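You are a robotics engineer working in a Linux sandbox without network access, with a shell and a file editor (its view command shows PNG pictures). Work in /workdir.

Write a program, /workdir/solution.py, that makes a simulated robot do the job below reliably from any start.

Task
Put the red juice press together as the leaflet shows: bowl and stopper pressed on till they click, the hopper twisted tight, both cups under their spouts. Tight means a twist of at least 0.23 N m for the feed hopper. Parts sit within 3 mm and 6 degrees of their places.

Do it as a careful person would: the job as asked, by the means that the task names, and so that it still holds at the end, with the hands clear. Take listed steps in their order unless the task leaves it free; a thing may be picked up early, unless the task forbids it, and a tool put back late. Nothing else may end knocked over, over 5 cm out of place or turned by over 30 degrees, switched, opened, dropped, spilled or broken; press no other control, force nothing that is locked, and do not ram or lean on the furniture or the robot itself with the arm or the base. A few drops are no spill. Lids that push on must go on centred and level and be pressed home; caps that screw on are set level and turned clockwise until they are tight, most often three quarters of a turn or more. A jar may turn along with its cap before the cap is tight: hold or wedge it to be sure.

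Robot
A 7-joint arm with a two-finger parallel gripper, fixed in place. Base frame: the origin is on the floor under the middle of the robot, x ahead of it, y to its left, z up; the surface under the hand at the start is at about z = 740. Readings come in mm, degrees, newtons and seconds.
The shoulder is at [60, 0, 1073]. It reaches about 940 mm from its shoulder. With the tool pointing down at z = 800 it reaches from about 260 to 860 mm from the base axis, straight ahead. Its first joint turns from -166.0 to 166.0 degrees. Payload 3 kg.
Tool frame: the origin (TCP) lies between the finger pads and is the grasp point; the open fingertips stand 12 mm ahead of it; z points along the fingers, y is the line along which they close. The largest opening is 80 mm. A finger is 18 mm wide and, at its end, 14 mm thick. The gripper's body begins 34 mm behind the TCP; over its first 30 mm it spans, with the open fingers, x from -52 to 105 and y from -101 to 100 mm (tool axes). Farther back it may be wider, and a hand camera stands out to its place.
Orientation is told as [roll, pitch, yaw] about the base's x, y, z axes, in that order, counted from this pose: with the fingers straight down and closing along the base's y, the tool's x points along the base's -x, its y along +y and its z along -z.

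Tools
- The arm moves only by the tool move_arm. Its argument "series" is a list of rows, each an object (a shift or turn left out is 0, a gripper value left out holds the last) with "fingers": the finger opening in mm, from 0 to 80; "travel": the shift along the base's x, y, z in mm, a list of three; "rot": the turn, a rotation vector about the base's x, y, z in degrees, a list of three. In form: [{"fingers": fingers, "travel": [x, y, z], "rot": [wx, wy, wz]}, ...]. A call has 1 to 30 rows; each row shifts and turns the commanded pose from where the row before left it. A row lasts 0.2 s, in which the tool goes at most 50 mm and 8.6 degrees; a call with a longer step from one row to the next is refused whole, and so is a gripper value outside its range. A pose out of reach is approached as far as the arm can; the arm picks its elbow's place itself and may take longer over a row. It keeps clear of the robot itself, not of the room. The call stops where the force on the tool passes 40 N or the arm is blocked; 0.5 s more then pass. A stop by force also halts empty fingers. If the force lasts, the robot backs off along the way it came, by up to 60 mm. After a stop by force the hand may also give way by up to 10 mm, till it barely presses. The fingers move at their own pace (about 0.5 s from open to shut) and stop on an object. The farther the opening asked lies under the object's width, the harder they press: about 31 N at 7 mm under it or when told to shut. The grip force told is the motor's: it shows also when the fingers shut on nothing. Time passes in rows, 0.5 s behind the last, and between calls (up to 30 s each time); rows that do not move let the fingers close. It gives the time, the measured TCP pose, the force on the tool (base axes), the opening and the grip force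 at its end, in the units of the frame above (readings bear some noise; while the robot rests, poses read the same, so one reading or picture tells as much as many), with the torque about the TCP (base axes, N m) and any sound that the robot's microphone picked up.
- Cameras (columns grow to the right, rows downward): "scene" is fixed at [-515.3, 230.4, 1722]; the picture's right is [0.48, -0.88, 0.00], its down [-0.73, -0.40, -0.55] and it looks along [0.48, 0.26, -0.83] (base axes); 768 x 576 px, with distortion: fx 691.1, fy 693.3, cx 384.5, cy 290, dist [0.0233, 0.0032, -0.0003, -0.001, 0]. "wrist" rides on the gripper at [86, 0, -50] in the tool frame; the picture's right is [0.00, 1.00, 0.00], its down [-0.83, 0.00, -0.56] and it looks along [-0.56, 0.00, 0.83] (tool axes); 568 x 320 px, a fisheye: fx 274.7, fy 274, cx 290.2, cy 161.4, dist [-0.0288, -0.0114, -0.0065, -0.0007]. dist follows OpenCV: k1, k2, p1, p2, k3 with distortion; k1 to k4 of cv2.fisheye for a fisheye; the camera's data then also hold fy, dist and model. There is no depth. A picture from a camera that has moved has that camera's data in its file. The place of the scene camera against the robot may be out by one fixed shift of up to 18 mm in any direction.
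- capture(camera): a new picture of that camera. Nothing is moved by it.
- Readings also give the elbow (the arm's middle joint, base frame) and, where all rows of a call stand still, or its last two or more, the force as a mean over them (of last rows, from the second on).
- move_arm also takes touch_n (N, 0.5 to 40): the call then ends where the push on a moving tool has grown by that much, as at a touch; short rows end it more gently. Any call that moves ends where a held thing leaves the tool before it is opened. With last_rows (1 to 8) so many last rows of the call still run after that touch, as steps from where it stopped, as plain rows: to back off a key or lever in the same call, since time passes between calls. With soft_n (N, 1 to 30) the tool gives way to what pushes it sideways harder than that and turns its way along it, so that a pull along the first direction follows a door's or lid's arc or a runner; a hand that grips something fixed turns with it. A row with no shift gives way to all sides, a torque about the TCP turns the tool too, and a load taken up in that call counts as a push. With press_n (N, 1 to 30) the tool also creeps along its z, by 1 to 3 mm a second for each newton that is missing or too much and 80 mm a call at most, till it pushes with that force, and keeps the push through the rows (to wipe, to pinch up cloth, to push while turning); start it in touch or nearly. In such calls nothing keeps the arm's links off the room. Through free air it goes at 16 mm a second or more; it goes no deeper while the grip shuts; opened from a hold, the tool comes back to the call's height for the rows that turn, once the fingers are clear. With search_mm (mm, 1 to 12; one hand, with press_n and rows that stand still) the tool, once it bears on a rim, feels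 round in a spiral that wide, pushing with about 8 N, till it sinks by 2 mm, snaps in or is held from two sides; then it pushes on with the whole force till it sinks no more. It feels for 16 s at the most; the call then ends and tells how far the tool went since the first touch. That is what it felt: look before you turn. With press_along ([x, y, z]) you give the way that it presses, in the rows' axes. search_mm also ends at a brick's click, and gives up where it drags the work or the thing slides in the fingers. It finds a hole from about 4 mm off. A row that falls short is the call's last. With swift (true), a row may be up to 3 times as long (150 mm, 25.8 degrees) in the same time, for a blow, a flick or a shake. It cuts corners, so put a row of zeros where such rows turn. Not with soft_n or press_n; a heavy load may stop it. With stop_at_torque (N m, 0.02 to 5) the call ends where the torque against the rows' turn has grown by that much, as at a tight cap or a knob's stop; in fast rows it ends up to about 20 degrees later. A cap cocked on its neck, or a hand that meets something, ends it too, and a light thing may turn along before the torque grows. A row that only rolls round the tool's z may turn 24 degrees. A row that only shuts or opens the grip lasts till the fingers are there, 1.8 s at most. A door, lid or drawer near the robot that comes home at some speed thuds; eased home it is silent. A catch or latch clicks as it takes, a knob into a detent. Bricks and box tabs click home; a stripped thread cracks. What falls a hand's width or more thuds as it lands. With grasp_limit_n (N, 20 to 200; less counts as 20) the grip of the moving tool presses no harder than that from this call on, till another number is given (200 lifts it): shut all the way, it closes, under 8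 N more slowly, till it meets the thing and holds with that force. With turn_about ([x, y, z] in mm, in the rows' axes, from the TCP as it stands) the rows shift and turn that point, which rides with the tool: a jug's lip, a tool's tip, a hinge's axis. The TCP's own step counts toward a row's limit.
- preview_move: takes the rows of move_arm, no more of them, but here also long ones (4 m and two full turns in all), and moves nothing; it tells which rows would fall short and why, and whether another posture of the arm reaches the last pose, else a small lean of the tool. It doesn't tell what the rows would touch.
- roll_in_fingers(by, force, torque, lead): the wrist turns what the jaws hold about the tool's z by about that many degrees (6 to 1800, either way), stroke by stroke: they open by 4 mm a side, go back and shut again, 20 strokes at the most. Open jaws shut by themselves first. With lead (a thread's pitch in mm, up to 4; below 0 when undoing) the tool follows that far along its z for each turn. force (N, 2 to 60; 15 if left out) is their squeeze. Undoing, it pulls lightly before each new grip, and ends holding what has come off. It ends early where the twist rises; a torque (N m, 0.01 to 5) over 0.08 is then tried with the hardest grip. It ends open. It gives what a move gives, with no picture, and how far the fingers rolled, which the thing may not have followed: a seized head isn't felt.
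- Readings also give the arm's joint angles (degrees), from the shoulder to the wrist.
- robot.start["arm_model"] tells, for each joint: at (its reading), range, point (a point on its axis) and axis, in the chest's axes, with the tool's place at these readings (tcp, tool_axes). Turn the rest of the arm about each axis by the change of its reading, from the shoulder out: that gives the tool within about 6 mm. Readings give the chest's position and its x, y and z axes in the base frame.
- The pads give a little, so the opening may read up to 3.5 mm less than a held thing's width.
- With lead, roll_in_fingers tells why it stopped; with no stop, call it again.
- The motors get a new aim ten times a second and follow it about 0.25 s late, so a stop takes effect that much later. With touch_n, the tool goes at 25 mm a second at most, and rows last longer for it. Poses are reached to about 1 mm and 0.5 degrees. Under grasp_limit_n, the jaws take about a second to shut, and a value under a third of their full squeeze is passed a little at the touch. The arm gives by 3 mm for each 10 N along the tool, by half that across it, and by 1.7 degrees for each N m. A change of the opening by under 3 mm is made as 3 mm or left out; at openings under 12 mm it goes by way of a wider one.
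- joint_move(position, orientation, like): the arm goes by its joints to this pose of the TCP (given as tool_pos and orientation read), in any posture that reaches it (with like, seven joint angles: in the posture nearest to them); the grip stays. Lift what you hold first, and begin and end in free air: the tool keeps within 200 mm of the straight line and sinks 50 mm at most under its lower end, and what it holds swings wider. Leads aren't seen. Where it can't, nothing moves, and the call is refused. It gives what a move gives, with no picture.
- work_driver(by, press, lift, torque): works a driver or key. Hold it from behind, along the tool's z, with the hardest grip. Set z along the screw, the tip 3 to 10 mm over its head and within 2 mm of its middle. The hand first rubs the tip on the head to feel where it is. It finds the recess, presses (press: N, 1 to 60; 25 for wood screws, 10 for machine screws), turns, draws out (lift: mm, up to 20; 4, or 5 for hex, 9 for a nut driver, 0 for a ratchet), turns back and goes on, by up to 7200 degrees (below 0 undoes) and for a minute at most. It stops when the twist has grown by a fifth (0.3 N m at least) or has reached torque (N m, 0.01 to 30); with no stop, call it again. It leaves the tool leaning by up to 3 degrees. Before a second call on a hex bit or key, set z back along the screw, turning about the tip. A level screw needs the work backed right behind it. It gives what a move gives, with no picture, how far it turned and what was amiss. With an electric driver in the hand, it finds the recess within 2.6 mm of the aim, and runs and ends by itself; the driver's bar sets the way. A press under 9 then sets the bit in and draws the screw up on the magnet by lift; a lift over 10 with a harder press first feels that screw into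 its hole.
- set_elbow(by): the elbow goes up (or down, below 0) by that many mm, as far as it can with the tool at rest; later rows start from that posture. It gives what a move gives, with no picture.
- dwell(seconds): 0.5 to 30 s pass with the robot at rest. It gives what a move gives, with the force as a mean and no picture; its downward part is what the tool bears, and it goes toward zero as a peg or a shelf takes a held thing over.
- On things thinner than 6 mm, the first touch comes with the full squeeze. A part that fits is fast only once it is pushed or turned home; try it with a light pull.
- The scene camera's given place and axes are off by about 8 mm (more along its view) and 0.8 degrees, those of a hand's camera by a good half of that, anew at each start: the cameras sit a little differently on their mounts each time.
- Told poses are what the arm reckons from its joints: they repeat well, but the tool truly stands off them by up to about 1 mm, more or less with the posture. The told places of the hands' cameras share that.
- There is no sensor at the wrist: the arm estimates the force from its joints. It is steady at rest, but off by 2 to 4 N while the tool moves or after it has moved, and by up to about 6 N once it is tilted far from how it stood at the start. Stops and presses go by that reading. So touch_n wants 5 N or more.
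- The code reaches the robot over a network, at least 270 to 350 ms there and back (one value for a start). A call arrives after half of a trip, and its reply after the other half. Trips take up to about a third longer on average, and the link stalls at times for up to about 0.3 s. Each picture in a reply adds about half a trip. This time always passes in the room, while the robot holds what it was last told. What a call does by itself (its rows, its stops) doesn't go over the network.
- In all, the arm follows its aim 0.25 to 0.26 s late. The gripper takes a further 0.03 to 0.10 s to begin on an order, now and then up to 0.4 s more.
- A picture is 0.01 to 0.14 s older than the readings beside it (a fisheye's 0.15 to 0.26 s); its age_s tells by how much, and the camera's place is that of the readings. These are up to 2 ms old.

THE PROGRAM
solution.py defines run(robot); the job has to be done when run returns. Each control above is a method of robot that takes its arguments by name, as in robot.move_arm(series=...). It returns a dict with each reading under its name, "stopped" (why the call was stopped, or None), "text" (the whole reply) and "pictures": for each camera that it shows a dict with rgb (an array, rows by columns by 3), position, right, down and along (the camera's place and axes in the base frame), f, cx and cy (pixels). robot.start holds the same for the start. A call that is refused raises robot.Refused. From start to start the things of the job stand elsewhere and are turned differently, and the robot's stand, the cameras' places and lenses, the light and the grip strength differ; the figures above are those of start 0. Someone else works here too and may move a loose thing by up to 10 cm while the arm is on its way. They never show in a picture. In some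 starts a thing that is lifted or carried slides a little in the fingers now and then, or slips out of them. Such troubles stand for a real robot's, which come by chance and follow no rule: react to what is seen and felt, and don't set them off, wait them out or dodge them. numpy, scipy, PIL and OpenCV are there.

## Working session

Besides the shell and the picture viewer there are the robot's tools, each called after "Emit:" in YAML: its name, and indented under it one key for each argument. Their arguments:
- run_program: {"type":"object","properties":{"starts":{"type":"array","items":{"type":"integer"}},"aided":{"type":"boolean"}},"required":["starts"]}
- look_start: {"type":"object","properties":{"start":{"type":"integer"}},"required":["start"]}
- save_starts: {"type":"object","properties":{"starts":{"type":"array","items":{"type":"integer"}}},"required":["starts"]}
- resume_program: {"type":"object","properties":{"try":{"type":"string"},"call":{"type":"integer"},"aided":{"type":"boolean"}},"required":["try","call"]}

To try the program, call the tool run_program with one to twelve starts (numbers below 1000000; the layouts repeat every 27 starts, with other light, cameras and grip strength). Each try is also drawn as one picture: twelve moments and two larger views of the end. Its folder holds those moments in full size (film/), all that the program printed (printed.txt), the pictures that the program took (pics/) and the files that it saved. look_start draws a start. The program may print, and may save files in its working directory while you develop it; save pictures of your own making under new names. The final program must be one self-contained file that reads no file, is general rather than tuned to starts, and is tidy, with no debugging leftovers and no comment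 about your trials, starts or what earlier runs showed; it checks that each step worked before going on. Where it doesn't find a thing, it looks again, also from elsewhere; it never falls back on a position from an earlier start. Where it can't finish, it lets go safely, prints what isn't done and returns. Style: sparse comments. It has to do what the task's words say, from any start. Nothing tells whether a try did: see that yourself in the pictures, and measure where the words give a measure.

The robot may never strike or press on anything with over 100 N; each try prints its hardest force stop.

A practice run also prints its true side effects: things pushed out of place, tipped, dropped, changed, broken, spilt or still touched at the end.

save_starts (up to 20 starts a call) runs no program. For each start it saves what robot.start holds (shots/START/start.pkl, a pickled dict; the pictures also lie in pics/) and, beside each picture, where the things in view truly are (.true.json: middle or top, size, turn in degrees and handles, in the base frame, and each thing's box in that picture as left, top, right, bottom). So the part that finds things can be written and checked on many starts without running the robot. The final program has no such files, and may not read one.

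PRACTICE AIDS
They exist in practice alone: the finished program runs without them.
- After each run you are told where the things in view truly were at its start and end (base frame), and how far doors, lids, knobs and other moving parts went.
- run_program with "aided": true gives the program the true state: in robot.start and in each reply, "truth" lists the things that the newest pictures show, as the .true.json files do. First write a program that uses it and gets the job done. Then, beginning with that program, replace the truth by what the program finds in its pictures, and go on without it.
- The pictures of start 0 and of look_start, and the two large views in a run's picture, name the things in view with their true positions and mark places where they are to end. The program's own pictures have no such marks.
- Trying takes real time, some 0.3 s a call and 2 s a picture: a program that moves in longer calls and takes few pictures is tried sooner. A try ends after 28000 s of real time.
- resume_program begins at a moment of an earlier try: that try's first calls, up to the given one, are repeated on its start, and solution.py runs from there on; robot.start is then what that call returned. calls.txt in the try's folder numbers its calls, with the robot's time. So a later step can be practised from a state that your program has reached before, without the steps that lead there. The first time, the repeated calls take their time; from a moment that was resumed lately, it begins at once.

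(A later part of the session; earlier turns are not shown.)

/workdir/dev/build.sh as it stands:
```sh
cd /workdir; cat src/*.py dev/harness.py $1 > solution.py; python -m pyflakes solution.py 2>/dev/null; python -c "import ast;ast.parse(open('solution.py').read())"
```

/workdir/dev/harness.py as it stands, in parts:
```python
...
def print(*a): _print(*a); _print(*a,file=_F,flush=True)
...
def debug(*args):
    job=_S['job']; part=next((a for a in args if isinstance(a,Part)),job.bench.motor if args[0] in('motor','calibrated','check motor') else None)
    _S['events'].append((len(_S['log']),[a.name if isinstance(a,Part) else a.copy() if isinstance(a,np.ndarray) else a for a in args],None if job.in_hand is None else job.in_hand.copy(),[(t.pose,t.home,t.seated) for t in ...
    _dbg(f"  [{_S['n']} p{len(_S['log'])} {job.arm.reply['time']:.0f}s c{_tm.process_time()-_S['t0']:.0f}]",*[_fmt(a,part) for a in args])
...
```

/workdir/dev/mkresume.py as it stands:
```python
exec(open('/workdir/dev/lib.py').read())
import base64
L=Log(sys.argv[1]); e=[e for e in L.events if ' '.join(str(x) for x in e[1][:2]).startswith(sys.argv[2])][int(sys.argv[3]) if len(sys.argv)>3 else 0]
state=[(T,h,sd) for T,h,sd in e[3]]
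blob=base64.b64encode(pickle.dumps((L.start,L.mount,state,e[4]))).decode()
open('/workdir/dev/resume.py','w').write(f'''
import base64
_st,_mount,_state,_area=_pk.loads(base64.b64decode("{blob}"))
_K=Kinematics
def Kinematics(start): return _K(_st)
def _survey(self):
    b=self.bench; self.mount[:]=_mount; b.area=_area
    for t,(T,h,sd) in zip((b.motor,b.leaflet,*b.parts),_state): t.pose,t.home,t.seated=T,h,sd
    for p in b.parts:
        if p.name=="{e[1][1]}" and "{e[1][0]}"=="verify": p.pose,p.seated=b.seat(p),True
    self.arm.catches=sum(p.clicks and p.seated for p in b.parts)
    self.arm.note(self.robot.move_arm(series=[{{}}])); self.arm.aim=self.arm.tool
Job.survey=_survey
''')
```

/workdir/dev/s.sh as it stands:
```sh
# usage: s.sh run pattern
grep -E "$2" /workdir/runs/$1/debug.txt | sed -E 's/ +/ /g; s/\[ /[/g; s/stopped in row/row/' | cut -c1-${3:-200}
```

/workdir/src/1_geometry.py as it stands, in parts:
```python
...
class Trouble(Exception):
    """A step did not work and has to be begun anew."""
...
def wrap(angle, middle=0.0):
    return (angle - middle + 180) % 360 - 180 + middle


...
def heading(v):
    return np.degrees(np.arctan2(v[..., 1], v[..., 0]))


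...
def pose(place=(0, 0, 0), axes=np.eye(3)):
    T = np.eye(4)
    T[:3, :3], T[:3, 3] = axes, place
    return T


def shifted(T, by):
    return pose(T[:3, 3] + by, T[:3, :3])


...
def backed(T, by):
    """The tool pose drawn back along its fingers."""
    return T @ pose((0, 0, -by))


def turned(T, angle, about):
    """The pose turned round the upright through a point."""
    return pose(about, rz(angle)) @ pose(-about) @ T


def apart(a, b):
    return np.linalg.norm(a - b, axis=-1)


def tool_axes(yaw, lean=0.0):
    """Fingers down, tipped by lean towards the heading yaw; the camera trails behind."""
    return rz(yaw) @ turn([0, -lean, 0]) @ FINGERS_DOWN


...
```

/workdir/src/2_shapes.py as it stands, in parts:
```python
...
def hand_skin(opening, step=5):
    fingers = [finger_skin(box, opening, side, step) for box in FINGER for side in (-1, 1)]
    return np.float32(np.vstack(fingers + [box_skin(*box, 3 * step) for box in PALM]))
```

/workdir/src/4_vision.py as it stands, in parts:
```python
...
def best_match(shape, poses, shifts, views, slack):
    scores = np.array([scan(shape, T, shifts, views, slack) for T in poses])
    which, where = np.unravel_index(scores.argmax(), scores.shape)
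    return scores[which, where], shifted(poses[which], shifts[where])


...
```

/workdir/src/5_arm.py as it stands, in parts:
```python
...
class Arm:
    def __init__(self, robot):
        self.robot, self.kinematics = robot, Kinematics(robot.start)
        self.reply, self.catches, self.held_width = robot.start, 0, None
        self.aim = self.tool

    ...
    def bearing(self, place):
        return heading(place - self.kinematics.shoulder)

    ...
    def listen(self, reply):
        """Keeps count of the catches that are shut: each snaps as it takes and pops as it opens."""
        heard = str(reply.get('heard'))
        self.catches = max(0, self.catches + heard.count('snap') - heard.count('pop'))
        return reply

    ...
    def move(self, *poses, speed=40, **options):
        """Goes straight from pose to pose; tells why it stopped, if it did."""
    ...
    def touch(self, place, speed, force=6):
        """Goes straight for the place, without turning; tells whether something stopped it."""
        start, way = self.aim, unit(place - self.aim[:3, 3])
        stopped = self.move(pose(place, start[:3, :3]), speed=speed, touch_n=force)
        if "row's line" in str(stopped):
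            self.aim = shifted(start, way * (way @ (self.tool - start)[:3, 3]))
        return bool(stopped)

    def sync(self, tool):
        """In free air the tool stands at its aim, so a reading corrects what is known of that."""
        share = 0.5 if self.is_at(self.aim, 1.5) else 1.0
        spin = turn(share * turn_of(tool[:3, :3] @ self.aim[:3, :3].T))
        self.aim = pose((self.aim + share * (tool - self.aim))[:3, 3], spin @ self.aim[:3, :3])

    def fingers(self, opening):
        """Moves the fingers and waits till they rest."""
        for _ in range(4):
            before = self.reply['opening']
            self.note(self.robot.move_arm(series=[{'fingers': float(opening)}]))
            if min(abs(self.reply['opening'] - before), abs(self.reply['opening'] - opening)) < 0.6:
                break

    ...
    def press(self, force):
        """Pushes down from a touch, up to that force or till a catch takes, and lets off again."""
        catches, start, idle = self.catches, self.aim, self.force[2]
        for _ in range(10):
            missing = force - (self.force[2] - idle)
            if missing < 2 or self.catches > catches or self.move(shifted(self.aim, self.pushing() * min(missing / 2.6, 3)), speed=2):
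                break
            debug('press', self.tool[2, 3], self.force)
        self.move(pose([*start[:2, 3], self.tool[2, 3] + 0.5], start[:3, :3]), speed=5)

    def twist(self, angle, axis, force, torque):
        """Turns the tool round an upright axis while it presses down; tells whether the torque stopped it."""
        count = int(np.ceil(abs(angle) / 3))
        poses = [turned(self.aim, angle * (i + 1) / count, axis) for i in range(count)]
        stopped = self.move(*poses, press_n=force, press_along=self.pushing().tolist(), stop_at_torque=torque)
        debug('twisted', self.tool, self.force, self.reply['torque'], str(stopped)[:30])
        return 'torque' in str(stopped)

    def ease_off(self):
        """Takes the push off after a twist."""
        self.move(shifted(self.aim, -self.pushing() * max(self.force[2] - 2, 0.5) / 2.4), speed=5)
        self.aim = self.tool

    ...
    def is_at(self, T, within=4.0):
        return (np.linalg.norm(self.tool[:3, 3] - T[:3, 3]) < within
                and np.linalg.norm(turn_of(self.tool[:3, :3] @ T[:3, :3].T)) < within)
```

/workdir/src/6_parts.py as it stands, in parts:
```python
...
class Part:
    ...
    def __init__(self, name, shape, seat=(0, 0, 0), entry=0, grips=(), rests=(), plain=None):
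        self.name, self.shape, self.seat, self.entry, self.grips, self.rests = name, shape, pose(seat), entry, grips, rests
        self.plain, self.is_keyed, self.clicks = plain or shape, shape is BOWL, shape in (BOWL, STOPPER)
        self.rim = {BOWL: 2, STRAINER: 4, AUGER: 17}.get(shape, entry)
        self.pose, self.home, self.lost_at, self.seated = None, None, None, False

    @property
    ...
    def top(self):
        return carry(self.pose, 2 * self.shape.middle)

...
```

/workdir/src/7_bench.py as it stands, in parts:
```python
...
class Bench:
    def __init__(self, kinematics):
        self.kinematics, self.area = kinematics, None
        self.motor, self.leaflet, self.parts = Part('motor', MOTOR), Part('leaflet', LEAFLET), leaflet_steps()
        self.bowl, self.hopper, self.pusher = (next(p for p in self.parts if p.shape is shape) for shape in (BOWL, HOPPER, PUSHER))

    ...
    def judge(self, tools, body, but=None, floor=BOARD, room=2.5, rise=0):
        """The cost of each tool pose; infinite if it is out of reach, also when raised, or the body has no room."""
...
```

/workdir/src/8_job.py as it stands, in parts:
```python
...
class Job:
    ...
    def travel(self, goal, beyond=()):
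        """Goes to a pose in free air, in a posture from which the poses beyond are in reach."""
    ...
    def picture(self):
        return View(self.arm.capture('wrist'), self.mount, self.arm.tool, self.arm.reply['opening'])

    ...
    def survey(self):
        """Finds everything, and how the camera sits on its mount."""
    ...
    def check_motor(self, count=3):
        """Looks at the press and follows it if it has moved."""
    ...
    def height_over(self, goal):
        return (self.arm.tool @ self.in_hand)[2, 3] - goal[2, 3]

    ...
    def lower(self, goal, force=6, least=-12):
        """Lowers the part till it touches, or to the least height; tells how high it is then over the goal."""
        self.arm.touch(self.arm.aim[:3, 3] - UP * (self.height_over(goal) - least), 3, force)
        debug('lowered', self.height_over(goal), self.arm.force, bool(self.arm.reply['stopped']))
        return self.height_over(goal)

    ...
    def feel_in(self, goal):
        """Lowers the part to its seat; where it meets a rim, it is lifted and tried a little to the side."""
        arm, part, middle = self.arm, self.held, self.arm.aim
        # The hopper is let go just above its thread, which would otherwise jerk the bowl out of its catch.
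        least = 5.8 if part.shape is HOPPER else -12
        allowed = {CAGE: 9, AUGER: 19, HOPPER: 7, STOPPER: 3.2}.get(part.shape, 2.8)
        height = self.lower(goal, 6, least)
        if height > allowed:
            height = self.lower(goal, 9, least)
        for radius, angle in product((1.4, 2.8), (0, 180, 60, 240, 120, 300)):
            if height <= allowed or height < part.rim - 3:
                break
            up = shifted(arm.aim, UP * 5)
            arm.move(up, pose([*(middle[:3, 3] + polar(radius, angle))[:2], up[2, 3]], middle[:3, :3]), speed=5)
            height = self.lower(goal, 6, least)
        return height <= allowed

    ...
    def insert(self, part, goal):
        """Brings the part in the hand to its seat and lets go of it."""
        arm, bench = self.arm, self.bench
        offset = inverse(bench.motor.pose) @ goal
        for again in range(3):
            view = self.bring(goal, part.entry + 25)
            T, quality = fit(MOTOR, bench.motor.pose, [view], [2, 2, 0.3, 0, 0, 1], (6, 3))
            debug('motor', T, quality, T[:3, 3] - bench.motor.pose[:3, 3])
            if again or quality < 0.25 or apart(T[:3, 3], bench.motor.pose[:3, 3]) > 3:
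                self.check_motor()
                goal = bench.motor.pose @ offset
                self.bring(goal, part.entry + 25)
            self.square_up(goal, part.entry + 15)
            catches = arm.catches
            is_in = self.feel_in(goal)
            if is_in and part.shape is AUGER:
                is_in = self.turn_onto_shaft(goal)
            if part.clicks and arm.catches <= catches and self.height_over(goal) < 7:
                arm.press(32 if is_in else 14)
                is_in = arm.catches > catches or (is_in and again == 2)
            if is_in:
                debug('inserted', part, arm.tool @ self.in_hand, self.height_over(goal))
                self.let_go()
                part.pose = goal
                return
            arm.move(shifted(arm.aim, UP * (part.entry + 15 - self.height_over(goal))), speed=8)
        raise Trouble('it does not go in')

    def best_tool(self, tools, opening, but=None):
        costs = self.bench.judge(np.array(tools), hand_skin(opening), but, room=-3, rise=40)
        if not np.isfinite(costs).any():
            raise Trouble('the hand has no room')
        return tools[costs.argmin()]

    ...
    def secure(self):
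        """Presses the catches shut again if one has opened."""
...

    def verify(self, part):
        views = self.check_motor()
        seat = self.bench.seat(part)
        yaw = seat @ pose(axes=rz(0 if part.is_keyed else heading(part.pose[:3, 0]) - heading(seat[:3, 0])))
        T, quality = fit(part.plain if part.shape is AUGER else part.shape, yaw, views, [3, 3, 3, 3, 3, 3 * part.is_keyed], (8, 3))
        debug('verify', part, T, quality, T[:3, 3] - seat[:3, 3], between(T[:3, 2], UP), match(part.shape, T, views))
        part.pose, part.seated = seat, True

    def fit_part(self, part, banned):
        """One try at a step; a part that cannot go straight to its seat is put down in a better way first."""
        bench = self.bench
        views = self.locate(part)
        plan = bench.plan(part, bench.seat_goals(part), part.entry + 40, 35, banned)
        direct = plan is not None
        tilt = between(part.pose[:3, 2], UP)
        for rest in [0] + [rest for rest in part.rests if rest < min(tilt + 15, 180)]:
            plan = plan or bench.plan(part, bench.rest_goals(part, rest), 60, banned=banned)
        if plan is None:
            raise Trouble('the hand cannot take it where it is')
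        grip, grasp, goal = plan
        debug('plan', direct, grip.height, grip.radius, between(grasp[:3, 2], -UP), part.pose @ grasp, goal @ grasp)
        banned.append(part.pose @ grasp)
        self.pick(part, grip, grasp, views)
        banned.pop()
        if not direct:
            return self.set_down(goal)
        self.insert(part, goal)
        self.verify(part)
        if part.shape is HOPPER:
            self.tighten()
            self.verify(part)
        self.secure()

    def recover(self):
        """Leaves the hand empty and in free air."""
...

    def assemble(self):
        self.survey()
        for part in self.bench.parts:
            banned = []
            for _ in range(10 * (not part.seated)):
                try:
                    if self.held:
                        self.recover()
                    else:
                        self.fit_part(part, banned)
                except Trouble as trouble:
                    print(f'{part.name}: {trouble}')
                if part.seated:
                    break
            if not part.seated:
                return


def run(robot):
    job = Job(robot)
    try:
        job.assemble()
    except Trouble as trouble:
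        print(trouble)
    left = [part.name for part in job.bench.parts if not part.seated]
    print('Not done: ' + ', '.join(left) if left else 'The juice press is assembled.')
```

Emit:
resume_program:
  try: "runs/022_start26"
  call: 334
  aided: true

```text
start 26: the program ran to its end; ended at 591 s after 11 calls; force stops 0; side effects: jc hopper is still touched; picture: runs/023_start26/film.png
truly, at the start (base frame, mm): juicer motor middle [382.0, 461.0, 804.0], turned 37.0 degrees; juice cup middle [105.0, 568.0, 784.0], turned -151.0 degrees; pulp cup middle [434.0, 219.0, 784.0], turned 62.0 degrees; wiper cage middle [14.0, 709.0, 782.0], turned 6.0 degrees; strainer basket middle [635.0, 202.0, 785.0], turned -138.0 degrees; auger middle [524.0, 281.0, 784.0], turned 37.0 degrees; pusher middle [610.0, 386.0, 788.0], turned 128.0 degrees; juicing bowl middle [300.0, 709.0, 789.0], turned 34.0 degrees; feed hopper middle [742.0, 320.0, 785.0], turned 90.0 degrees; spout stopper middle [93.0, 795.0, 759.0], turned 105.0 degrees
truly, at the end (base frame, mm): juicer motor middle [382.0, 461.0, 804.0], turned 37.0 degrees; juice cup middle [361.0, 377.0, 788.0], turned -159.0 degrees; pulp cup middle [469.0, 459.0, 788.0], turned 54.0 degrees; pusher middle [610.0, 386.0, 788.0], turned 128.0 degrees; juicing bowl middle [373.0, 472.0, 879.0], turned 34.0 degrees; feed hopper middle [366.0, 482.0, 949.0], turned -145.0 degrees; spout stopper middle [93.0, 795.0, 759.0], turned 105.0 degrees; teal draining board middle [150.0, 674.0, 744.0], turned -46.0 degrees; white draining board middle [580.0, 264.0, 744.0], turned -45.0 degrees; juicer leaflet middle [493.0, 880.0, 873.0], turned -48.0 degrees
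tw66 [366.2, 483.1, 963.3] [-0.1, 0.2, 126.9] F [1.1, -0.4, 7.6] Tz 0.24 48.6   bowl[373, 474, 879]y37t0 hopper[366, 483, 949]y-118t0
tw70 [366.2, 483.1, 963.2] [-0.1, 0.2, 122.8] F [0.5, -0.5, 9.9] Tz 0.23 48.6   bowl[373, 474, 879]y37t0 hopper[366, 483, 949]y-122t0
tw74 [366.2, 483.1, 963.0] [-0.1, 0.2, 119.0] F [2.4, -0.7, 9.0] Tz 0.2 48.6   bowl[373, 474, 879]y37t0 hopper[366, 483, 949]y-125t0
tw78 [366.2, 483.1, 962.9] [-0.1, 0.2, 114.9] F [0.8, 0.5, 8.6] Tz 0.21 48.6   bowl[373, 474, 879]y37t0 hopper[366, 483, 949]y-129t0
tw82 [366.2, 483.1, 962.8] [-0.1, 0.1, 111.0] F [1.0, 0.6, 9.7] Tz 0.29 48.6   bowl[373, 474, 879]y37t0 hopper[366, 483, 949]y-133t0
tw86 [366.2, 483.0, 962.8] [-0.1, 0.1, 107.3] F [1.0, 0.1, 9.1] Tz 0.25 48.6   bowl[373, 474, 879]y37t0 hopper[366, 483, 949]y-137t0
tw90 [366.2, 483.0, 962.7] [-0.1, 0.0, 103.1] F [0.3, -0.4, 9.0] Tz 0.35 48.6   bowl[373, 474, 879]y37t0 hopper[366, 483, 949]y-141t0
tw94 [365.9, 483.8, 962.3] [-0.1, 0.2, 99.6] F [2.6, 1.6, 7.7] Tz 0.51 48.5   bowl[373, 474, 879]y37t0 hopper[366, 483, 949]y-142t0
tw98 [365.8, 484.6, 962.3] [-0.1, -0.1, 95.0] F [1.7, 2.2, 9.2] Tz 0.17 48.1   bowl[373, 474, 879]y37t0 hopper[366, 483, 949]y-142t0
tw102 [365.9, 484.9, 962.1] [-0.2, 0.1, 92.4] F [2.2, 3.8, 9.1] Tz 0.98 48.1   bowl[373, 474, 879]y37t0 hopper[366, 483, 949]y-142t0
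tw106 [366.5, 484.4, 961.9] [-0.3, -0.2, 87.1] F [2.4, 7.3, 7.9] Tz 0.12 48.5  pop bowl[373, 472, 879]y34t0 hopper[366, 482, 949]y-145t0
```

```bash
cd /workdir; python - <<'E'
p='src/5_arm.py'; s=open(p).read()
s=s.replace("self.reply, self.catches, self.held_width = robot.start, 0, None","self.reply, self.held_width, self.snaps, self.popped = robot.start, None, 0, False")
s=s.replace('''        """Keeps count of the catches that are shut: each snaps as it takes and pops as it opens."""
        heard = str(reply.get('heard'))
        self.catches = max(0, self.catches + heard.count('snap') - heard.count('pop'))
''','''        """A catch snaps as it takes and pops as it opens."""
        heard = str(reply.get('heard'))
        self.snaps += 'snap' in heard
        self.popped |= 'pop' in heard
''')
s=s.replace("catches, start, idle = self.catches, self.aim","snaps, start, idle = self.snaps, self.aim").replace("self.catches > catches or","self.snaps > snaps or")
s=s.replace("def twist(self, angle, axis, force, torque):","def twist(self, angle, axis, force, torque, pace=3.0):").replace("abs(angle) / 3))","abs(angle) / pace))")
s=s.replace("            debug('press', self.tool[2, 3], self.force)\n","").replace("        self.move(pose([*start[:2, 3], self.tool","        debug('pressed', (self.tool - start)[2, 3], self.force, self.snaps > snaps)\n        self.move(pose([*start[:2, 3], self.tool")
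open(p,'w').write(s)

p='src/6_parts.py'; s=open(p).read()
s=s.replace("self.plain, self.is_keyed, self.clicks = plain or shape, shape is BOWL, shape in (BOWL, STOPPER)","self.plain, self.is_keyed = plain or shape, shape is BOWL")
s=s.replace("self.pose, self.home, self.lost_at, self.seated = None, None, None, False","self.pose, self.home, self.lost_at, self.seated = None, None, None, False\n        self.is_fast = shape not in (BOWL, HOPPER, STOPPER)")
open(p,'w').write(s)
p='src/7_bench.py'; s=open(p).read()
s=s.replace("self.bowl, self.hopper, self.pusher = (next(p for p in self.parts if p.shape is shape) for shape in (BOWL, HOPPER, PUSHER))","self.bowl, self.hopper, self.stopper = (next(p for p in self.parts if p.shape is shape) for shape in (BOWL, HOPPER, STOPPER))")
open(p,'w').write(s)

p='src/8_job.py'; s=open(p).read()
s=s.replace('''        allowed = {CAGE: 9, AUGER: 19, HOPPER: 7, STOPPER: 3.2}.get(part.shape, 2.8)
        height = self.lower(goal, 6, least)
        if height > allowed:
            height = self.lower(goal, 9, least)
        for radius, angle in product((1.4, 2.8), (0, 180, 60, 240, 120, 300)):
            if height <= allowed or height < part.rim - 3:
                break
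''','''        allowed = {CAGE: 9, AUGER: 19, HOPPER: 7, STOPPER: 3.2}.get(part.shape, 2.8) + 1.2 * (part.seat[2, 3] > 100 and not self.bowl_is_fast)
        height = self.lower(goal, 6, least)
        if height > allowed:
            height = self.lower(goal, 10, least)
        for radius, angle in product((1.3, 2.6), (0, 180, 60, 240, 120, 300)):
            if height <= allowed or height < part.rim - 3 or (part.shape is STOPPER and arm.popped):
                break
''')
s=s.replace('''            catches = arm.catches
            is_in = self.feel_in(goal)
''','''            snaps = arm.snaps
            is_in = self.feel_in(goal)
''')
s=s.replace('''            if part.clicks and arm.catches <= catches and self.height_over(goal) < 7:
                arm.press(32 if is_in else 14)
                is_in = arm.catches > catches or (is_in and again == 2)
''','''            if part.shape is BOWL:
                arm.popped = False
            if is_in and part.shape in (BOWL, STOPPER):
                if arm.snaps == snaps and not arm.popped:
                    arm.press(32)
                part.is_fast = arm.snaps > snaps
                is_in = part.is_fast or part.shape is STOPPER or again == 2
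''')
s=s.replace('''            arm.move(shifted(arm.aim, UP * (part.entry + 15 - self.height_over(goal))), speed=8)
''','''            arm.move(shifted(arm.aim, UP * (part.entry + 15 - self.height_over(goal))), speed=8)
            if part.shape is STOPPER and arm.popped:
                break
''')
a=s.index("    def best_tool(self"); b=s.index("    def verify(self")
s=s[:a]+'''    # ------------------------------------------------------------ making things fast

    @property
    def bowl_is_fast(self):
        return self.bench.bowl.is_fast and not self.arm.popped

    def best_tool(self, tools, opening, but=None):
        costs = self.bench.judge(np.array(tools), hand_skin(opening), but, room=0.5, rise=40)
        if not np.isfinite(costs).any():
            raise Trouble('the hand has no room')
        return tools[costs.argmin()]

    def push(self, part):
        """Presses on the part's top with the fingertips; tells whether a catch took."""
        arm, opening, snaps = self.arm, 44 if part.shape is HOPPER else 0, self.arm.snaps
        tool = self.best_tool([backed(pose(part.top + UP * 3, tool_axes(yaw, lean)), 12 + 9 * np.tan(np.radians(abs(lean))))
                               for yaw in range(0, 360, 15) for lean in (-20, -10, 0, 10, 20)], opening)
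        arm.fingers(opening)
        self.travel(shifted(tool, UP * 25), [tool])
        if arm.touch(tool[:3, 3] - UP * 10, 3) and arm.snaps == snaps:
            arm.press(33)
        arm.move(shifted(tool, UP * 25), speed=10)
        return arm.snaps > snaps

    def take_hopper(self, angle):
        """Grips the hopper's tube so that it can be turned by that angle; gives its axis."""
        arm, hopper = self.arm, self.bench.hopper
        axis = hopper.pose[:3, 3]
        yaws = arm.bearing(axis) + 40 - angle / 2 + np.array([0] if abs(angle) > 100 else [0, -40, 40, -80, 80])
        tool = self.best_tool([pose(axis + UP * 55, tool_axes(yaw, lean)) for yaw in yaws for lean in range(-45, 46, 9)], 80, hopper)
        arm.fingers(80)
        self.travel(backed(tool, 50), [turned(tool, share * angle, axis) for share in (0, 0.5, 1)])
        view = self.picture()
        arm.sync(view.tool)
        T, quality = fit(HOPPER, hopper.pose, [view], [1, 1, 2, 0, 0, 0], (6, 3))
        debug('hopper', hopper, T, quality)
        if quality < 0.3 or apart(T[:2, 3], axis[:2]) > 3:
            raise Trouble('the hopper is not on the bowl')
        correction = (T[:3, 3] - axis) * [0.6, 0.6, 0]
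        arm.move(backed(shifted(tool, correction), 45))
        if arm.touch(tool[:3, 3] + correction, 5):
            arm.move(backed(tool, 50), speed=12)
            raise Trouble('the fingers do not go round the hopper')
        arm.fingers(0)
        debug('gripped', arm.reply['opening'], arm.force, arm.reply['torque'])
        return axis + correction

    def leave_hopper(self):
        arm = self.arm
        arm.ease_off()
        arm.fingers(80)
        arm.sync(arm.tool)
        arm.move(backed(arm.aim, 50), speed=12)

    def bowl_error(self):
        """The angle by which the bowl has to be turned for its spouts to stand over the cups."""
        views, seat = self.check_motor(4), self.bench.seat(self.bench.bowl)
        _, T = best_match(BOWL, [seat @ pose(axes=rz(yaw)) for yaw in range(-180, 180, 4)], np.zeros((1, 3)), views, 2)
        T, _ = fit(BOWL, T, views, [0.5, 0.5, 1, 0, 0, 4], (4, 3))
        debug('bowl', self.bench.bowl, T)
        return wrap(heading(seat[:3, 0]) - heading(T[:3, 0]))

    def secure_bowl(self):
        """If the bowl's catch is open: turns the bowl straight by its hopper, lifts it to cock the catch and presses it home."""
        arm, bench = self.arm, self.bench
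        for _ in range(3):
            if self.bowl_is_fast:
                return
            angle = self.bowl_error()
            axis = self.take_hopper(angle)
            start = arm.aim
            arm.move(shifted(start, UP * 5), speed=3)
            if abs(angle) > 1.5:
                arm.move(*[turned(arm.aim, share * angle, axis) for share in np.linspace(0, 1, int(abs(angle) / 4) + 2)[1:]])
            arm.touch(arm.aim[:3, 3] - UP * 6, 1.5)
            self.leave_hopper()
            arm.popped = False
            bench.bowl.is_fast = self.push(max((part for part in bench.parts if part.seated), key=lambda part: part.top[2]))

    def creep_tight(self, axis, torque):
        """Turns the hopper slowly onto its stop, which is only believed when it is met twice."""
        arm, stopped_at = self.arm, None
        for _ in range(7):
            if arm.twist(-12, axis, 7, torque, 0.4):
                if stopped_at is not None and arm.is_at(stopped_at, 3):
                    return True
                stopped_at = arm.tool
            if arm.popped:
                break
        return False

    def tighten(self):
        arm, hopper = self.arm, self.bench.hopper
        for first, torque in enumerate((0.34, 0.34, 0.3, 0.27)):
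            axis = self.take_hopper(-160)
            if not first:
                arm.twist(-78, axis, 7, 0.5)
            hopper.is_fast = bool(first or self.bowl_is_fast) and self.creep_tight(axis, torque) or hopper.is_fast
            self.leave_hopper()
            if hopper.is_fast and self.bowl_is_fast:
                return
            self.secure_bowl()

'''+s[b:]
s=s.replace('''        if part.shape is HOPPER:
            self.tighten()
            self.verify(part)
        self.secure()
''','''
    def make_fast(self, part):
        if part.shape is HOPPER and not part.is_fast:
            self.tighten()
        if self.bench.hopper.seated:
            self.secure_bowl()
        for _ in range(3):
            if part.shape is STOPPER and self.bowl_is_fast and not part.is_fast:
                part.is_fast = self.push(part)
''')
a=s.index("    def assemble(self)"); b=s.index("def run(robot)")
s=s[:a]+'''    def assemble(self):
        self.survey()
        for part in self.bench.parts:
            banned = []
            for _ in range(10):
                try:
                    if self.held:
                        self.recover()
                    if not part.seated:
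                        if self.bench.hopper.seated:
                            self.secure_bowl()
                        self.fit_part(part, banned)
                    if part.seated:
                        self.make_fast(part)
                        break
                except Trouble as trouble:
                    print(f'{part.name}: {trouble}')
            else:
                return


'''+s[b:]
s=s.replace("if not part.seated]","if not (part.seated and part.is_fast) or (part.shape is BOWL and job.arm.popped)]")
open(p,'w').write(s)
p='dev/mkresume.py'; s=open(p).read()
s=s.replace("    self.arm.catches=sum(p.clicks and p.seated for p in b.parts)\n","    for p in b.parts: p.is_fast=p.is_fast or (p.seated and p.name!='{e[1][1]}')\n")
open(p,'w').write(s)
E
sh dev/build.sh
```

```text
(no output)
```

Emit:
run_program:
  starts: [26,28,33,36]
  aided: true

```text
start 26: the program ran to its end; ended at 1866 s after 1095 calls; force stops 0; side effects: none; picture: runs/024_start26/film.png
truly, at the start (base frame, mm): juicer motor middle [382.0, 461.0, 804.0], turned 37.0 degrees; juice cup middle [105.0, 568.0, 784.0], turned -151.0 degrees; pulp cup middle [434.0, 219.0, 784.0], turned 62.0 degrees; wiper cage middle [14.0, 709.0, 782.0], turned 6.0 degrees; strainer basket middle [635.0, 202.0, 785.0], turned -138.0 degrees; auger middle [524.0, 281.0, 784.0], turned 37.0 degrees; pusher middle [610.0, 386.0, 788.0], turned 128.0 degrees; juicing bowl middle [300.0, 709.0, 789.0], turned 34.0 degrees; feed hopper middle [742.0, 320.0, 785.0], turned 90.0 degrees; spout stopper middle [93.0, 795.0, 759.0], turned 105.0 degrees
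truly, at the end (base frame, mm): juicer motor middle [382.0, 461.0, 804.0], turned 37.0 degrees; juice cup middle [361.0, 377.0, 788.0], turned -69.0 degrees; pusher middle [365.0, 483.0, 968.0], turned 162.0 degrees; juicing bowl middle [373.0, 474.0, 879.0], turned 37.0 degrees; feed hopper middle [366.0, 483.0, 949.0], turned -172.0 degrees; spout stopper middle [205.0, 790.0, 757.0], turned -99.0 degrees; teal draining board middle [151.0, 674.0, 744.0], turned -47.0 degrees; juicer leaflet middle [493.0, 880.0, 873.0], turned -48.0 degrees
bowl: the grasp did not take
stopper: it does not go in
stopper: it slipped out of the fingers
stopper: it does not go in
stopper: something is in the way
stopper: it does not go in
stopper: it has moved
stopper: it slipped out of the fingers
stopper: the hand cannot take it where it is
stopper: the hand cannot take it where it is
stopper: the grasp did not take
Not done: stopper

start 28: the program ran to its end; ended at 2305 s after 1339 calls; force stops 0; side effects: none; picture: runs/024_start28/film.png
truly, at the start (base frame, mm): juicer motor middle [453.0, 462.0, 804.0], turned 135.0 degrees; juice cup middle [84.0, 489.0, 784.0], turned 140.0 degrees; pulp cup middle [442.0, 181.0, 784.0], turned -49.0 degrees; wiper cage middle [47.0, 610.0, 782.0], turned 60.0 degrees; strainer basket middle [566.0, 90.0, 785.0], turned -142.0 degrees; auger middle [534.0, 269.0, 784.0], turned 160.0 degrees; pusher middle [614.0, 352.0, 788.0], turned 162.0 degrees; juicing bowl middle [204.0, 729.0, 789.0], turned 61.0 degrees; feed hopper middle [759.0, 192.0, 784.0], turned 99.0 degrees; spout stopper middle [363.0, 592.0, 751.0], turned -51.0 degrees; white draining board middle [585.0, 193.0, 744.0], turned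 -49.0 degrees
truly, at the end (base frame, mm): juicer motor middle [453.0, 462.0, 804.0], turned 135.0 degrees; juice cup middle [540.0, 453.0, 788.0], turned 36.0 degrees; pulp cup middle [444.0, 548.0, 788.0], turned -3.0 degrees; pusher middle [434.0, 443.0, 968.0], turned -63.0 degrees; juicing bowl middle [443.0, 451.0, 879.0], turned 135.0 degrees; feed hopper middle [435.0, 443.0, 949.0], turned -95.0 degrees; juicer leaflet middle [487.0, 772.0, 873.0], turned -47.0 degrees; teal draining board middle [149.0, 633.0, 744.0], turned -42.0 degrees
auger: it has moved
pusher: it was not found
pusher: it was not found
stopper: it slipped out of the fingers
stopper: it does not go in
stopper: it slipped out of the fingers
stopper: the hand cannot take it where it is
stopper: it was not found
stopper: it was not found
stopper: the hand cannot take it where it is
stopper: it was not found
stopper: it was not found
Not done: stopper

start 33: the program ran to its end; ended at 1682 s after 1056 calls; force stops 0; side effects: none; picture: runs/024_start33/film.png
truly, at the start (base frame, mm): juicer motor middle [393.0, 493.0, 804.0], turned -45.0 degrees; juice cup middle [98.0, 555.0, 784.0], turned 27.0 degrees; pulp cup middle [460.0, 216.0, 784.0], turned -38.0 degrees; wiper cage middle [14.0, 720.0, 782.0], turned -1.0 degrees; strainer basket middle [648.0, 224.0, 785.0], turned -157.0 degrees; auger middle [479.0, 322.0, 784.0], turned 116.0 degrees; pusher middle [582.0, 369.0, 788.0], turned 47.0 degrees; juicing bowl middle [202.0, 795.0, 789.0], turned 103.0 degrees; feed hopper middle [811.0, 299.0, 783.0], turned -87.0 degrees; spout stopper middle [210.0, 531.0, 759.0], turned 88.0 degrees; teal draining board middle [165.0, 672.0, 744.0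], turned -48.0 degrees
truly, at the end (base frame, mm): juicer motor middle [393.0, 493.0, 804.0], turned -45.0 degrees; juice cup middle [306.0, 502.0, 788.0], turned 57.0 degrees; pulp cup middle [403.0, 406.0, 788.0], turned -143.0 degrees; pusher middle [412.0, 513.0, 968.0], turned 62.0 degrees; juicing bowl middle [404.0, 504.0, 879.0], turned -45.0 degrees; feed hopper middle [412.0, 512.0, 949.0], turned -131.0 degrees; spout stopper middle [588.0, 365.0, 759.0], turned 178.0 degrees; teal draining board middle [165.0, 672.0, 744.0], turned -48.0 degrees; juicer leaflet middle [442.0, 892.0, 873.0], turned -45.0 degrees
stopper: it does not go in
stopper: it was not found
stopper: it was not found
stopper: it was not found
stopper: it was not found
stopper: it was not found
stopper: it was not found
stopper: it was not found
stopper: it was not found
stopper: it was not found
Not done: stopper

start 36: the program ran to its end; ended at 1342 s after 780 calls; force stops 0; side effects: none; picture: runs/024_start36/film.png
truly, at the start (base frame, mm): juicer motor middle [359.0, 587.0, 804.0], turned -40.0 degrees; juice cup middle [30.0, 595.0, 784.0], turned 111.0 degrees; pulp cup middle [347.0, 361.0, 784.0], turned -25.0 degrees; wiper cage middle [16.0, 756.0, 782.0], turned 83.0 degrees; strainer basket middle [538.0, 188.0, 785.0], turned 6.0 degrees; auger middle [448.0, 407.0, 784.0], turned -152.0 degrees; pusher middle [522.0, 468.0, 788.0], turned -3.0 degrees; juicing bowl middle [174.0, 844.0, 789.0], turned -66.0 degrees; feed hopper middle [718.0, 425.0, 783.0], turned 49.0 degrees; spout stopper middle [194.0, 693.0, 759.0], turned -81.0 degrees
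truly, at the end (base frame, mm): juicer motor middle [359.0, 587.0, 804.0], turned -40.0 degrees; juice cup middle [271.0, 589.0, 788.0], turned 101.0 degrees; pulp cup middle [375.0, 501.0, 788.0], turned 175.0 degrees; pusher middle [377.0, 609.0, 969.0], turned -25.0 degrees; juicing bowl middle [369.0, 599.0, 881.0], turned -40.0 degrees; feed hopper middle [376.0, 608.0, 950.0], turned 85.0 degrees; teal draining board middle [100.0, 772.0, 744.0], turned -52.0 degrees; juicer leaflet middle [423.0, 937.0, 873.0], turned -37.0 degrees
stopper: it does not go in
stopper: it slipped out of the fingers
stopper: it does not go in
stopper: it slipped out of the fingers
stopper: something is in the way
stopper: the hand has no room
stopper: the hand has no room
stopper: the hand has no room
stopper: the hand has no room
Not done: bowl, stopper
```

```bash
cd /workdir; for s in 26 28 33 36; do echo == $s; sed -n '/inserted auger/,$p' runs/024_start$s/debug.txt | grep -E "twisted|HEARD|inserted|pressed|lowered|verify stopper|SLIDE|\] bowl" | sed -E 's/ +/ /g; s/\[ /[/g; s/stopped in row/row/; s/ p[0-9]+ [0-9]+s c[0-9]+//' | cut -c1-130 | head -22; done
```

```text
== 26
 [287] inserted auger <[366.3 483.2 850.7] [-0.1 0.1 37.2] err[1.3 0.3 -1.3] tilt 0/1> 0.36
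 [325] lowered 5.83 [1.1 -0.3 -1.9] False
 [325] inserted hopper <[366.2 483.4 917.2] [0.2 0.1 -172.4] err[0.1 -0.7 -0.8] tilt 0/0> 5.83
 [348] twisted <[366.1 483.3 963.5] [100. 0.1 0.2]> [1. 0.2 8.6] [-0.01, 0.4, 0.25] None
 [349] twisted <[366.2 483.3 963.1] [88. 0.2 0.2]> [0.2 -1.3 6.8] [0.05, 0.08, 0.38] None
 [350] twisted <[366.2 483.4 963. ] [87. 0.4 0.2]> [0.4 -0.6 -1.4] [0.06, 0.01, 0.17] row 5: the torque g
 [351] twisted <[366.2 483.4 963. ] [87. 0.4 0.1]> [0.3 -1.2 -0.6] [0.06, -0.06, 0.18] row 4: the torque g
 SLIDE pusher 378 [0. 0.3 3. ] tilt 0 z 1100.0
 [382] lowered -0.87 [1.2 -1.9 -1.8] True
 [382] inserted pusher <[366.1 483.7 926.2] [-0. 0.1 37.6] err[1.1 -0.2 -1.8] tilt 0/1> -0.87
 [421] lowered 5.21 [-0.5 -0.7 -0.8] True
 [422] lowered 4.89 [-0.3 -0.3 -0.2] True
 [447] lowered 6.03 [0.5 -0.4 1.1] True
 [448] lowered 6.03 [1.2 1.8 -2.2] True
 [450] lowered 6.23 [0.2 -1. -2.5] True
 [452] lowered 5.83 [0.2 -1.3 -1.5] True
 [454] lowered 5.93 [0.4 -0.7 -2.3] True
 [456] lowered 5.83 [2.3 -0.6 -0.9] True
 [458] lowered 5.83 [-1.9 -0.5 0.6] True
 [460] lowered 5.83 [-1.5 -2.7 1.1] True
 [462] lowered 5.83 [-0.9 0.6 0.3] True
 [464] lowered 5.93 [1.2 -0.8 -1.6] True
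== 28
 [365] inserted auger <[433.8 443.8 851.7] [-0.1 0. 135.2] err[-1.2 0.8 -0.3] tilt 0/0> 0.75
 [404] lowered 6.04 [-1. 0. -0.8] False
 [404] inserted hopper <[433.6 443.3 917.8] [0.1 0.1 -104.6] err[-0.4 1.2 0.8] tilt 0/0> 6.04
 [426] twisted <[433.9 443.5 964. ] [92.4 0.2 -0.2]> [-0.4 -0.3 7.1] [0.01, 0.05, 0.39] None
 [427] twisted <[433.9 443.5 963.6] [80.5 0.3 -0.1]> [0.3 -0.9 7. ] [0.07, 0.1, 0.36] None
 [428] twisted <[433.9 443.6 963.5] [79.6 -0. -0.2]> [0.6 -0.6 -0.3] [0.08, 0.06, 0.15] row 5: the torque g
 [429] twisted <[433.9 443.6 963.5] [79.5 -0. -0.2]> [0.6 -0.9 -0.3] [0.15, 0.07, 0.19] row 4: the torque g
 SLIDE pusher 732 [0.7 2.4 0.5] tilt 0 z 1048.0
 [735] lowered 3.44 [0.1 -0.3 -0.6] True
 [736] lowered 3.24 [-0.2 -0.3 -0.9] True
 SLIDE pusher 753 [-2.4 -1.6 0.1] tilt 1 z 1133.0
 SLIDE pusher 762 [2.5 1.5 -0.3] tilt 0 z 968.0
 [762] lowered 2.70 [-0.6 -2.4 0.7] True
 [762] inserted pusher <[433.5 443.8 930.7] [0.2 0.1 135.5] err[-0.4 0.8 2.7] tilt 0/0> 2.70
 SLIDE stopper 800 [1.7 0.5 2. ] tilt 4 z 893.0
 [801] lowered 5.48 [-1.9 -1.3 0.9] True
 [802] lowered 5.50 [-2.1 -1.4 1.6] True
 [804] lowered 5.80 [-2.5 -0.5 0.8] True
 [806] lowered 5.70 [-2.4 -0.6 1.8] True
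 [808] lowered 5.90 [-1.4 -0.3 1.2] True
 [810] lowered 5.80 [-1.7 0. 2. ] True
 [812] lowered 5.90 [-2.2 0.6 2. ] True
== 33
 [270] inserted auger <[412.5 512.8 850.8] [0.3 -0. -29.8] err[-0.6 0.7 -0.2] tilt 0/0> 0.16
 [308] lowered 5.63 [1.7 0.1 -0.5] False
 [308] inserted hopper <[412.3 512.6 917.2] [0.2 -0.2 45.3] err[-0.7 -0.6 0.2] tilt 0/0> 5.63
 [331] twisted <[412.2 512. 964.6] [98. -0.1 -0.3]> [0.1 -3.1 7. ] [0.07, -0.04, 0.2] None
 [332] twisted <[412.1 512. 964.2] [85.9 0.1 -0.3]> [-0.9 -2.3 6.8] [0.04, 0.05, 0.24] None
 [333] twisted <[412. 512.6 964.2] [83.4 -0. -0.3]> [0.6 -0.5 -0.7] [0.22, -0.02, 0.17] row 9: the torque g
 [334] twisted <[412. 512.6 964.2] [83.4 -0. -0.3]> [0.7 -0.6 -0.8] [0.22, -0.01, 0.18] row 4: the torque g
 [365] lowered -0.18 [-0.2 -0.3 -0.2] True
 [365] inserted pusher <[412.2 512.2 927.4] [0.1 0.1 15.3] err[0.3 -0.9 -0.6] tilt 0/0> -0.18
 [407] lowered 4.95 [1.3 0.5 0.9] True
 [408] lowered 4.85 [0.9 0.2 1.4] True
 [434] lowered 5.03 [1.1 0.2 -0.4] True
 [435] lowered 4.93 [1.6 -0.1 0.7] True
 [461] lowered 4.93 [1.3 0. 0.3] True
 [462] lowered 4.93 [0.4 -0.3 1.1] True
 [470] lowered -3.08 [1.2 -2.2 0.3] True
== 36
 [269] inserted auger <[375.2 607.7 850.7] [0.1 0.1 -40.2] err[-0.8 0.6 -0.3] tilt 0/0> -0.17
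 [307] lowered 5.04 [0.1 1. -1.2] False
 [307] inserted hopper <[376. 606.9 917. ] [-0.1 0. 124.7] err[-0.1 -1.1 -0. ] tilt 0/0> 5.04
 [329] twisted <[376.3 607.1 964.6] [104.8 0.1 -0.3]> [-1.6 0.3 8.3] [-0.37, 0.02, 0.2] None
 [330] twisted <[376.2 607.1 964.2] [92.8 -0.1 -0.3]> [-0.7 -1. 6.9] [-0.13, 0.26, 0.31] None
 [331] twisted <[376.2 607.1 964.3] [92.6 0. -0.3]> [0.1 1.6 0.1] [-0.1, 0.19, 0.13] row 4: the torque g
 [332] twisted <[376.2 607.2 964.3] [92.6 -0.1 -0.3]> [0.5 1.5 0.3] [-0.09, 0.18, 0.08] row 4: the torque g
 [363] lowered 0.40 [0. 2.1 -0.3] True
 [363] inserted pusher <[376.5 607.8 928.3] [0.1 -0.2 -25.1] err[0.3 -0.3 0.3] tilt 0/0> 0.40
 [404] lowered 4.88 [-0.6 0.5 1.5] True
 [405] lowered 4.88 [-0.6 0. 2.1] True
 [431] lowered 4.74 [-0.3 1.3 0.8] True
 [432] lowered 4.72 [-0.4 0.5 1.8] True
 [458] lowered 4.58 [0. 0.5 1.8] True
 [459] lowered 4.58 [-0.2 0.7 2.3] True
 [467] lowered -2.42 [0.3 0.3 0.5] True
 SLIDE stopper 492 [37. -1.5 102.5] tilt 90 z 757.0
 [533] lowered 0.87 [-1.1 0.5 2.1] True
 [563] lowered 4.25 [-0.3 1.4 0.9] True
 [564] lowered 4.13 [-0.8 1. 1.4] True
 [590] lowered 4.47 [0.5 1. 0.8] True
 [591] lowered 4.47 [0.9 0.1 1.5] True
```

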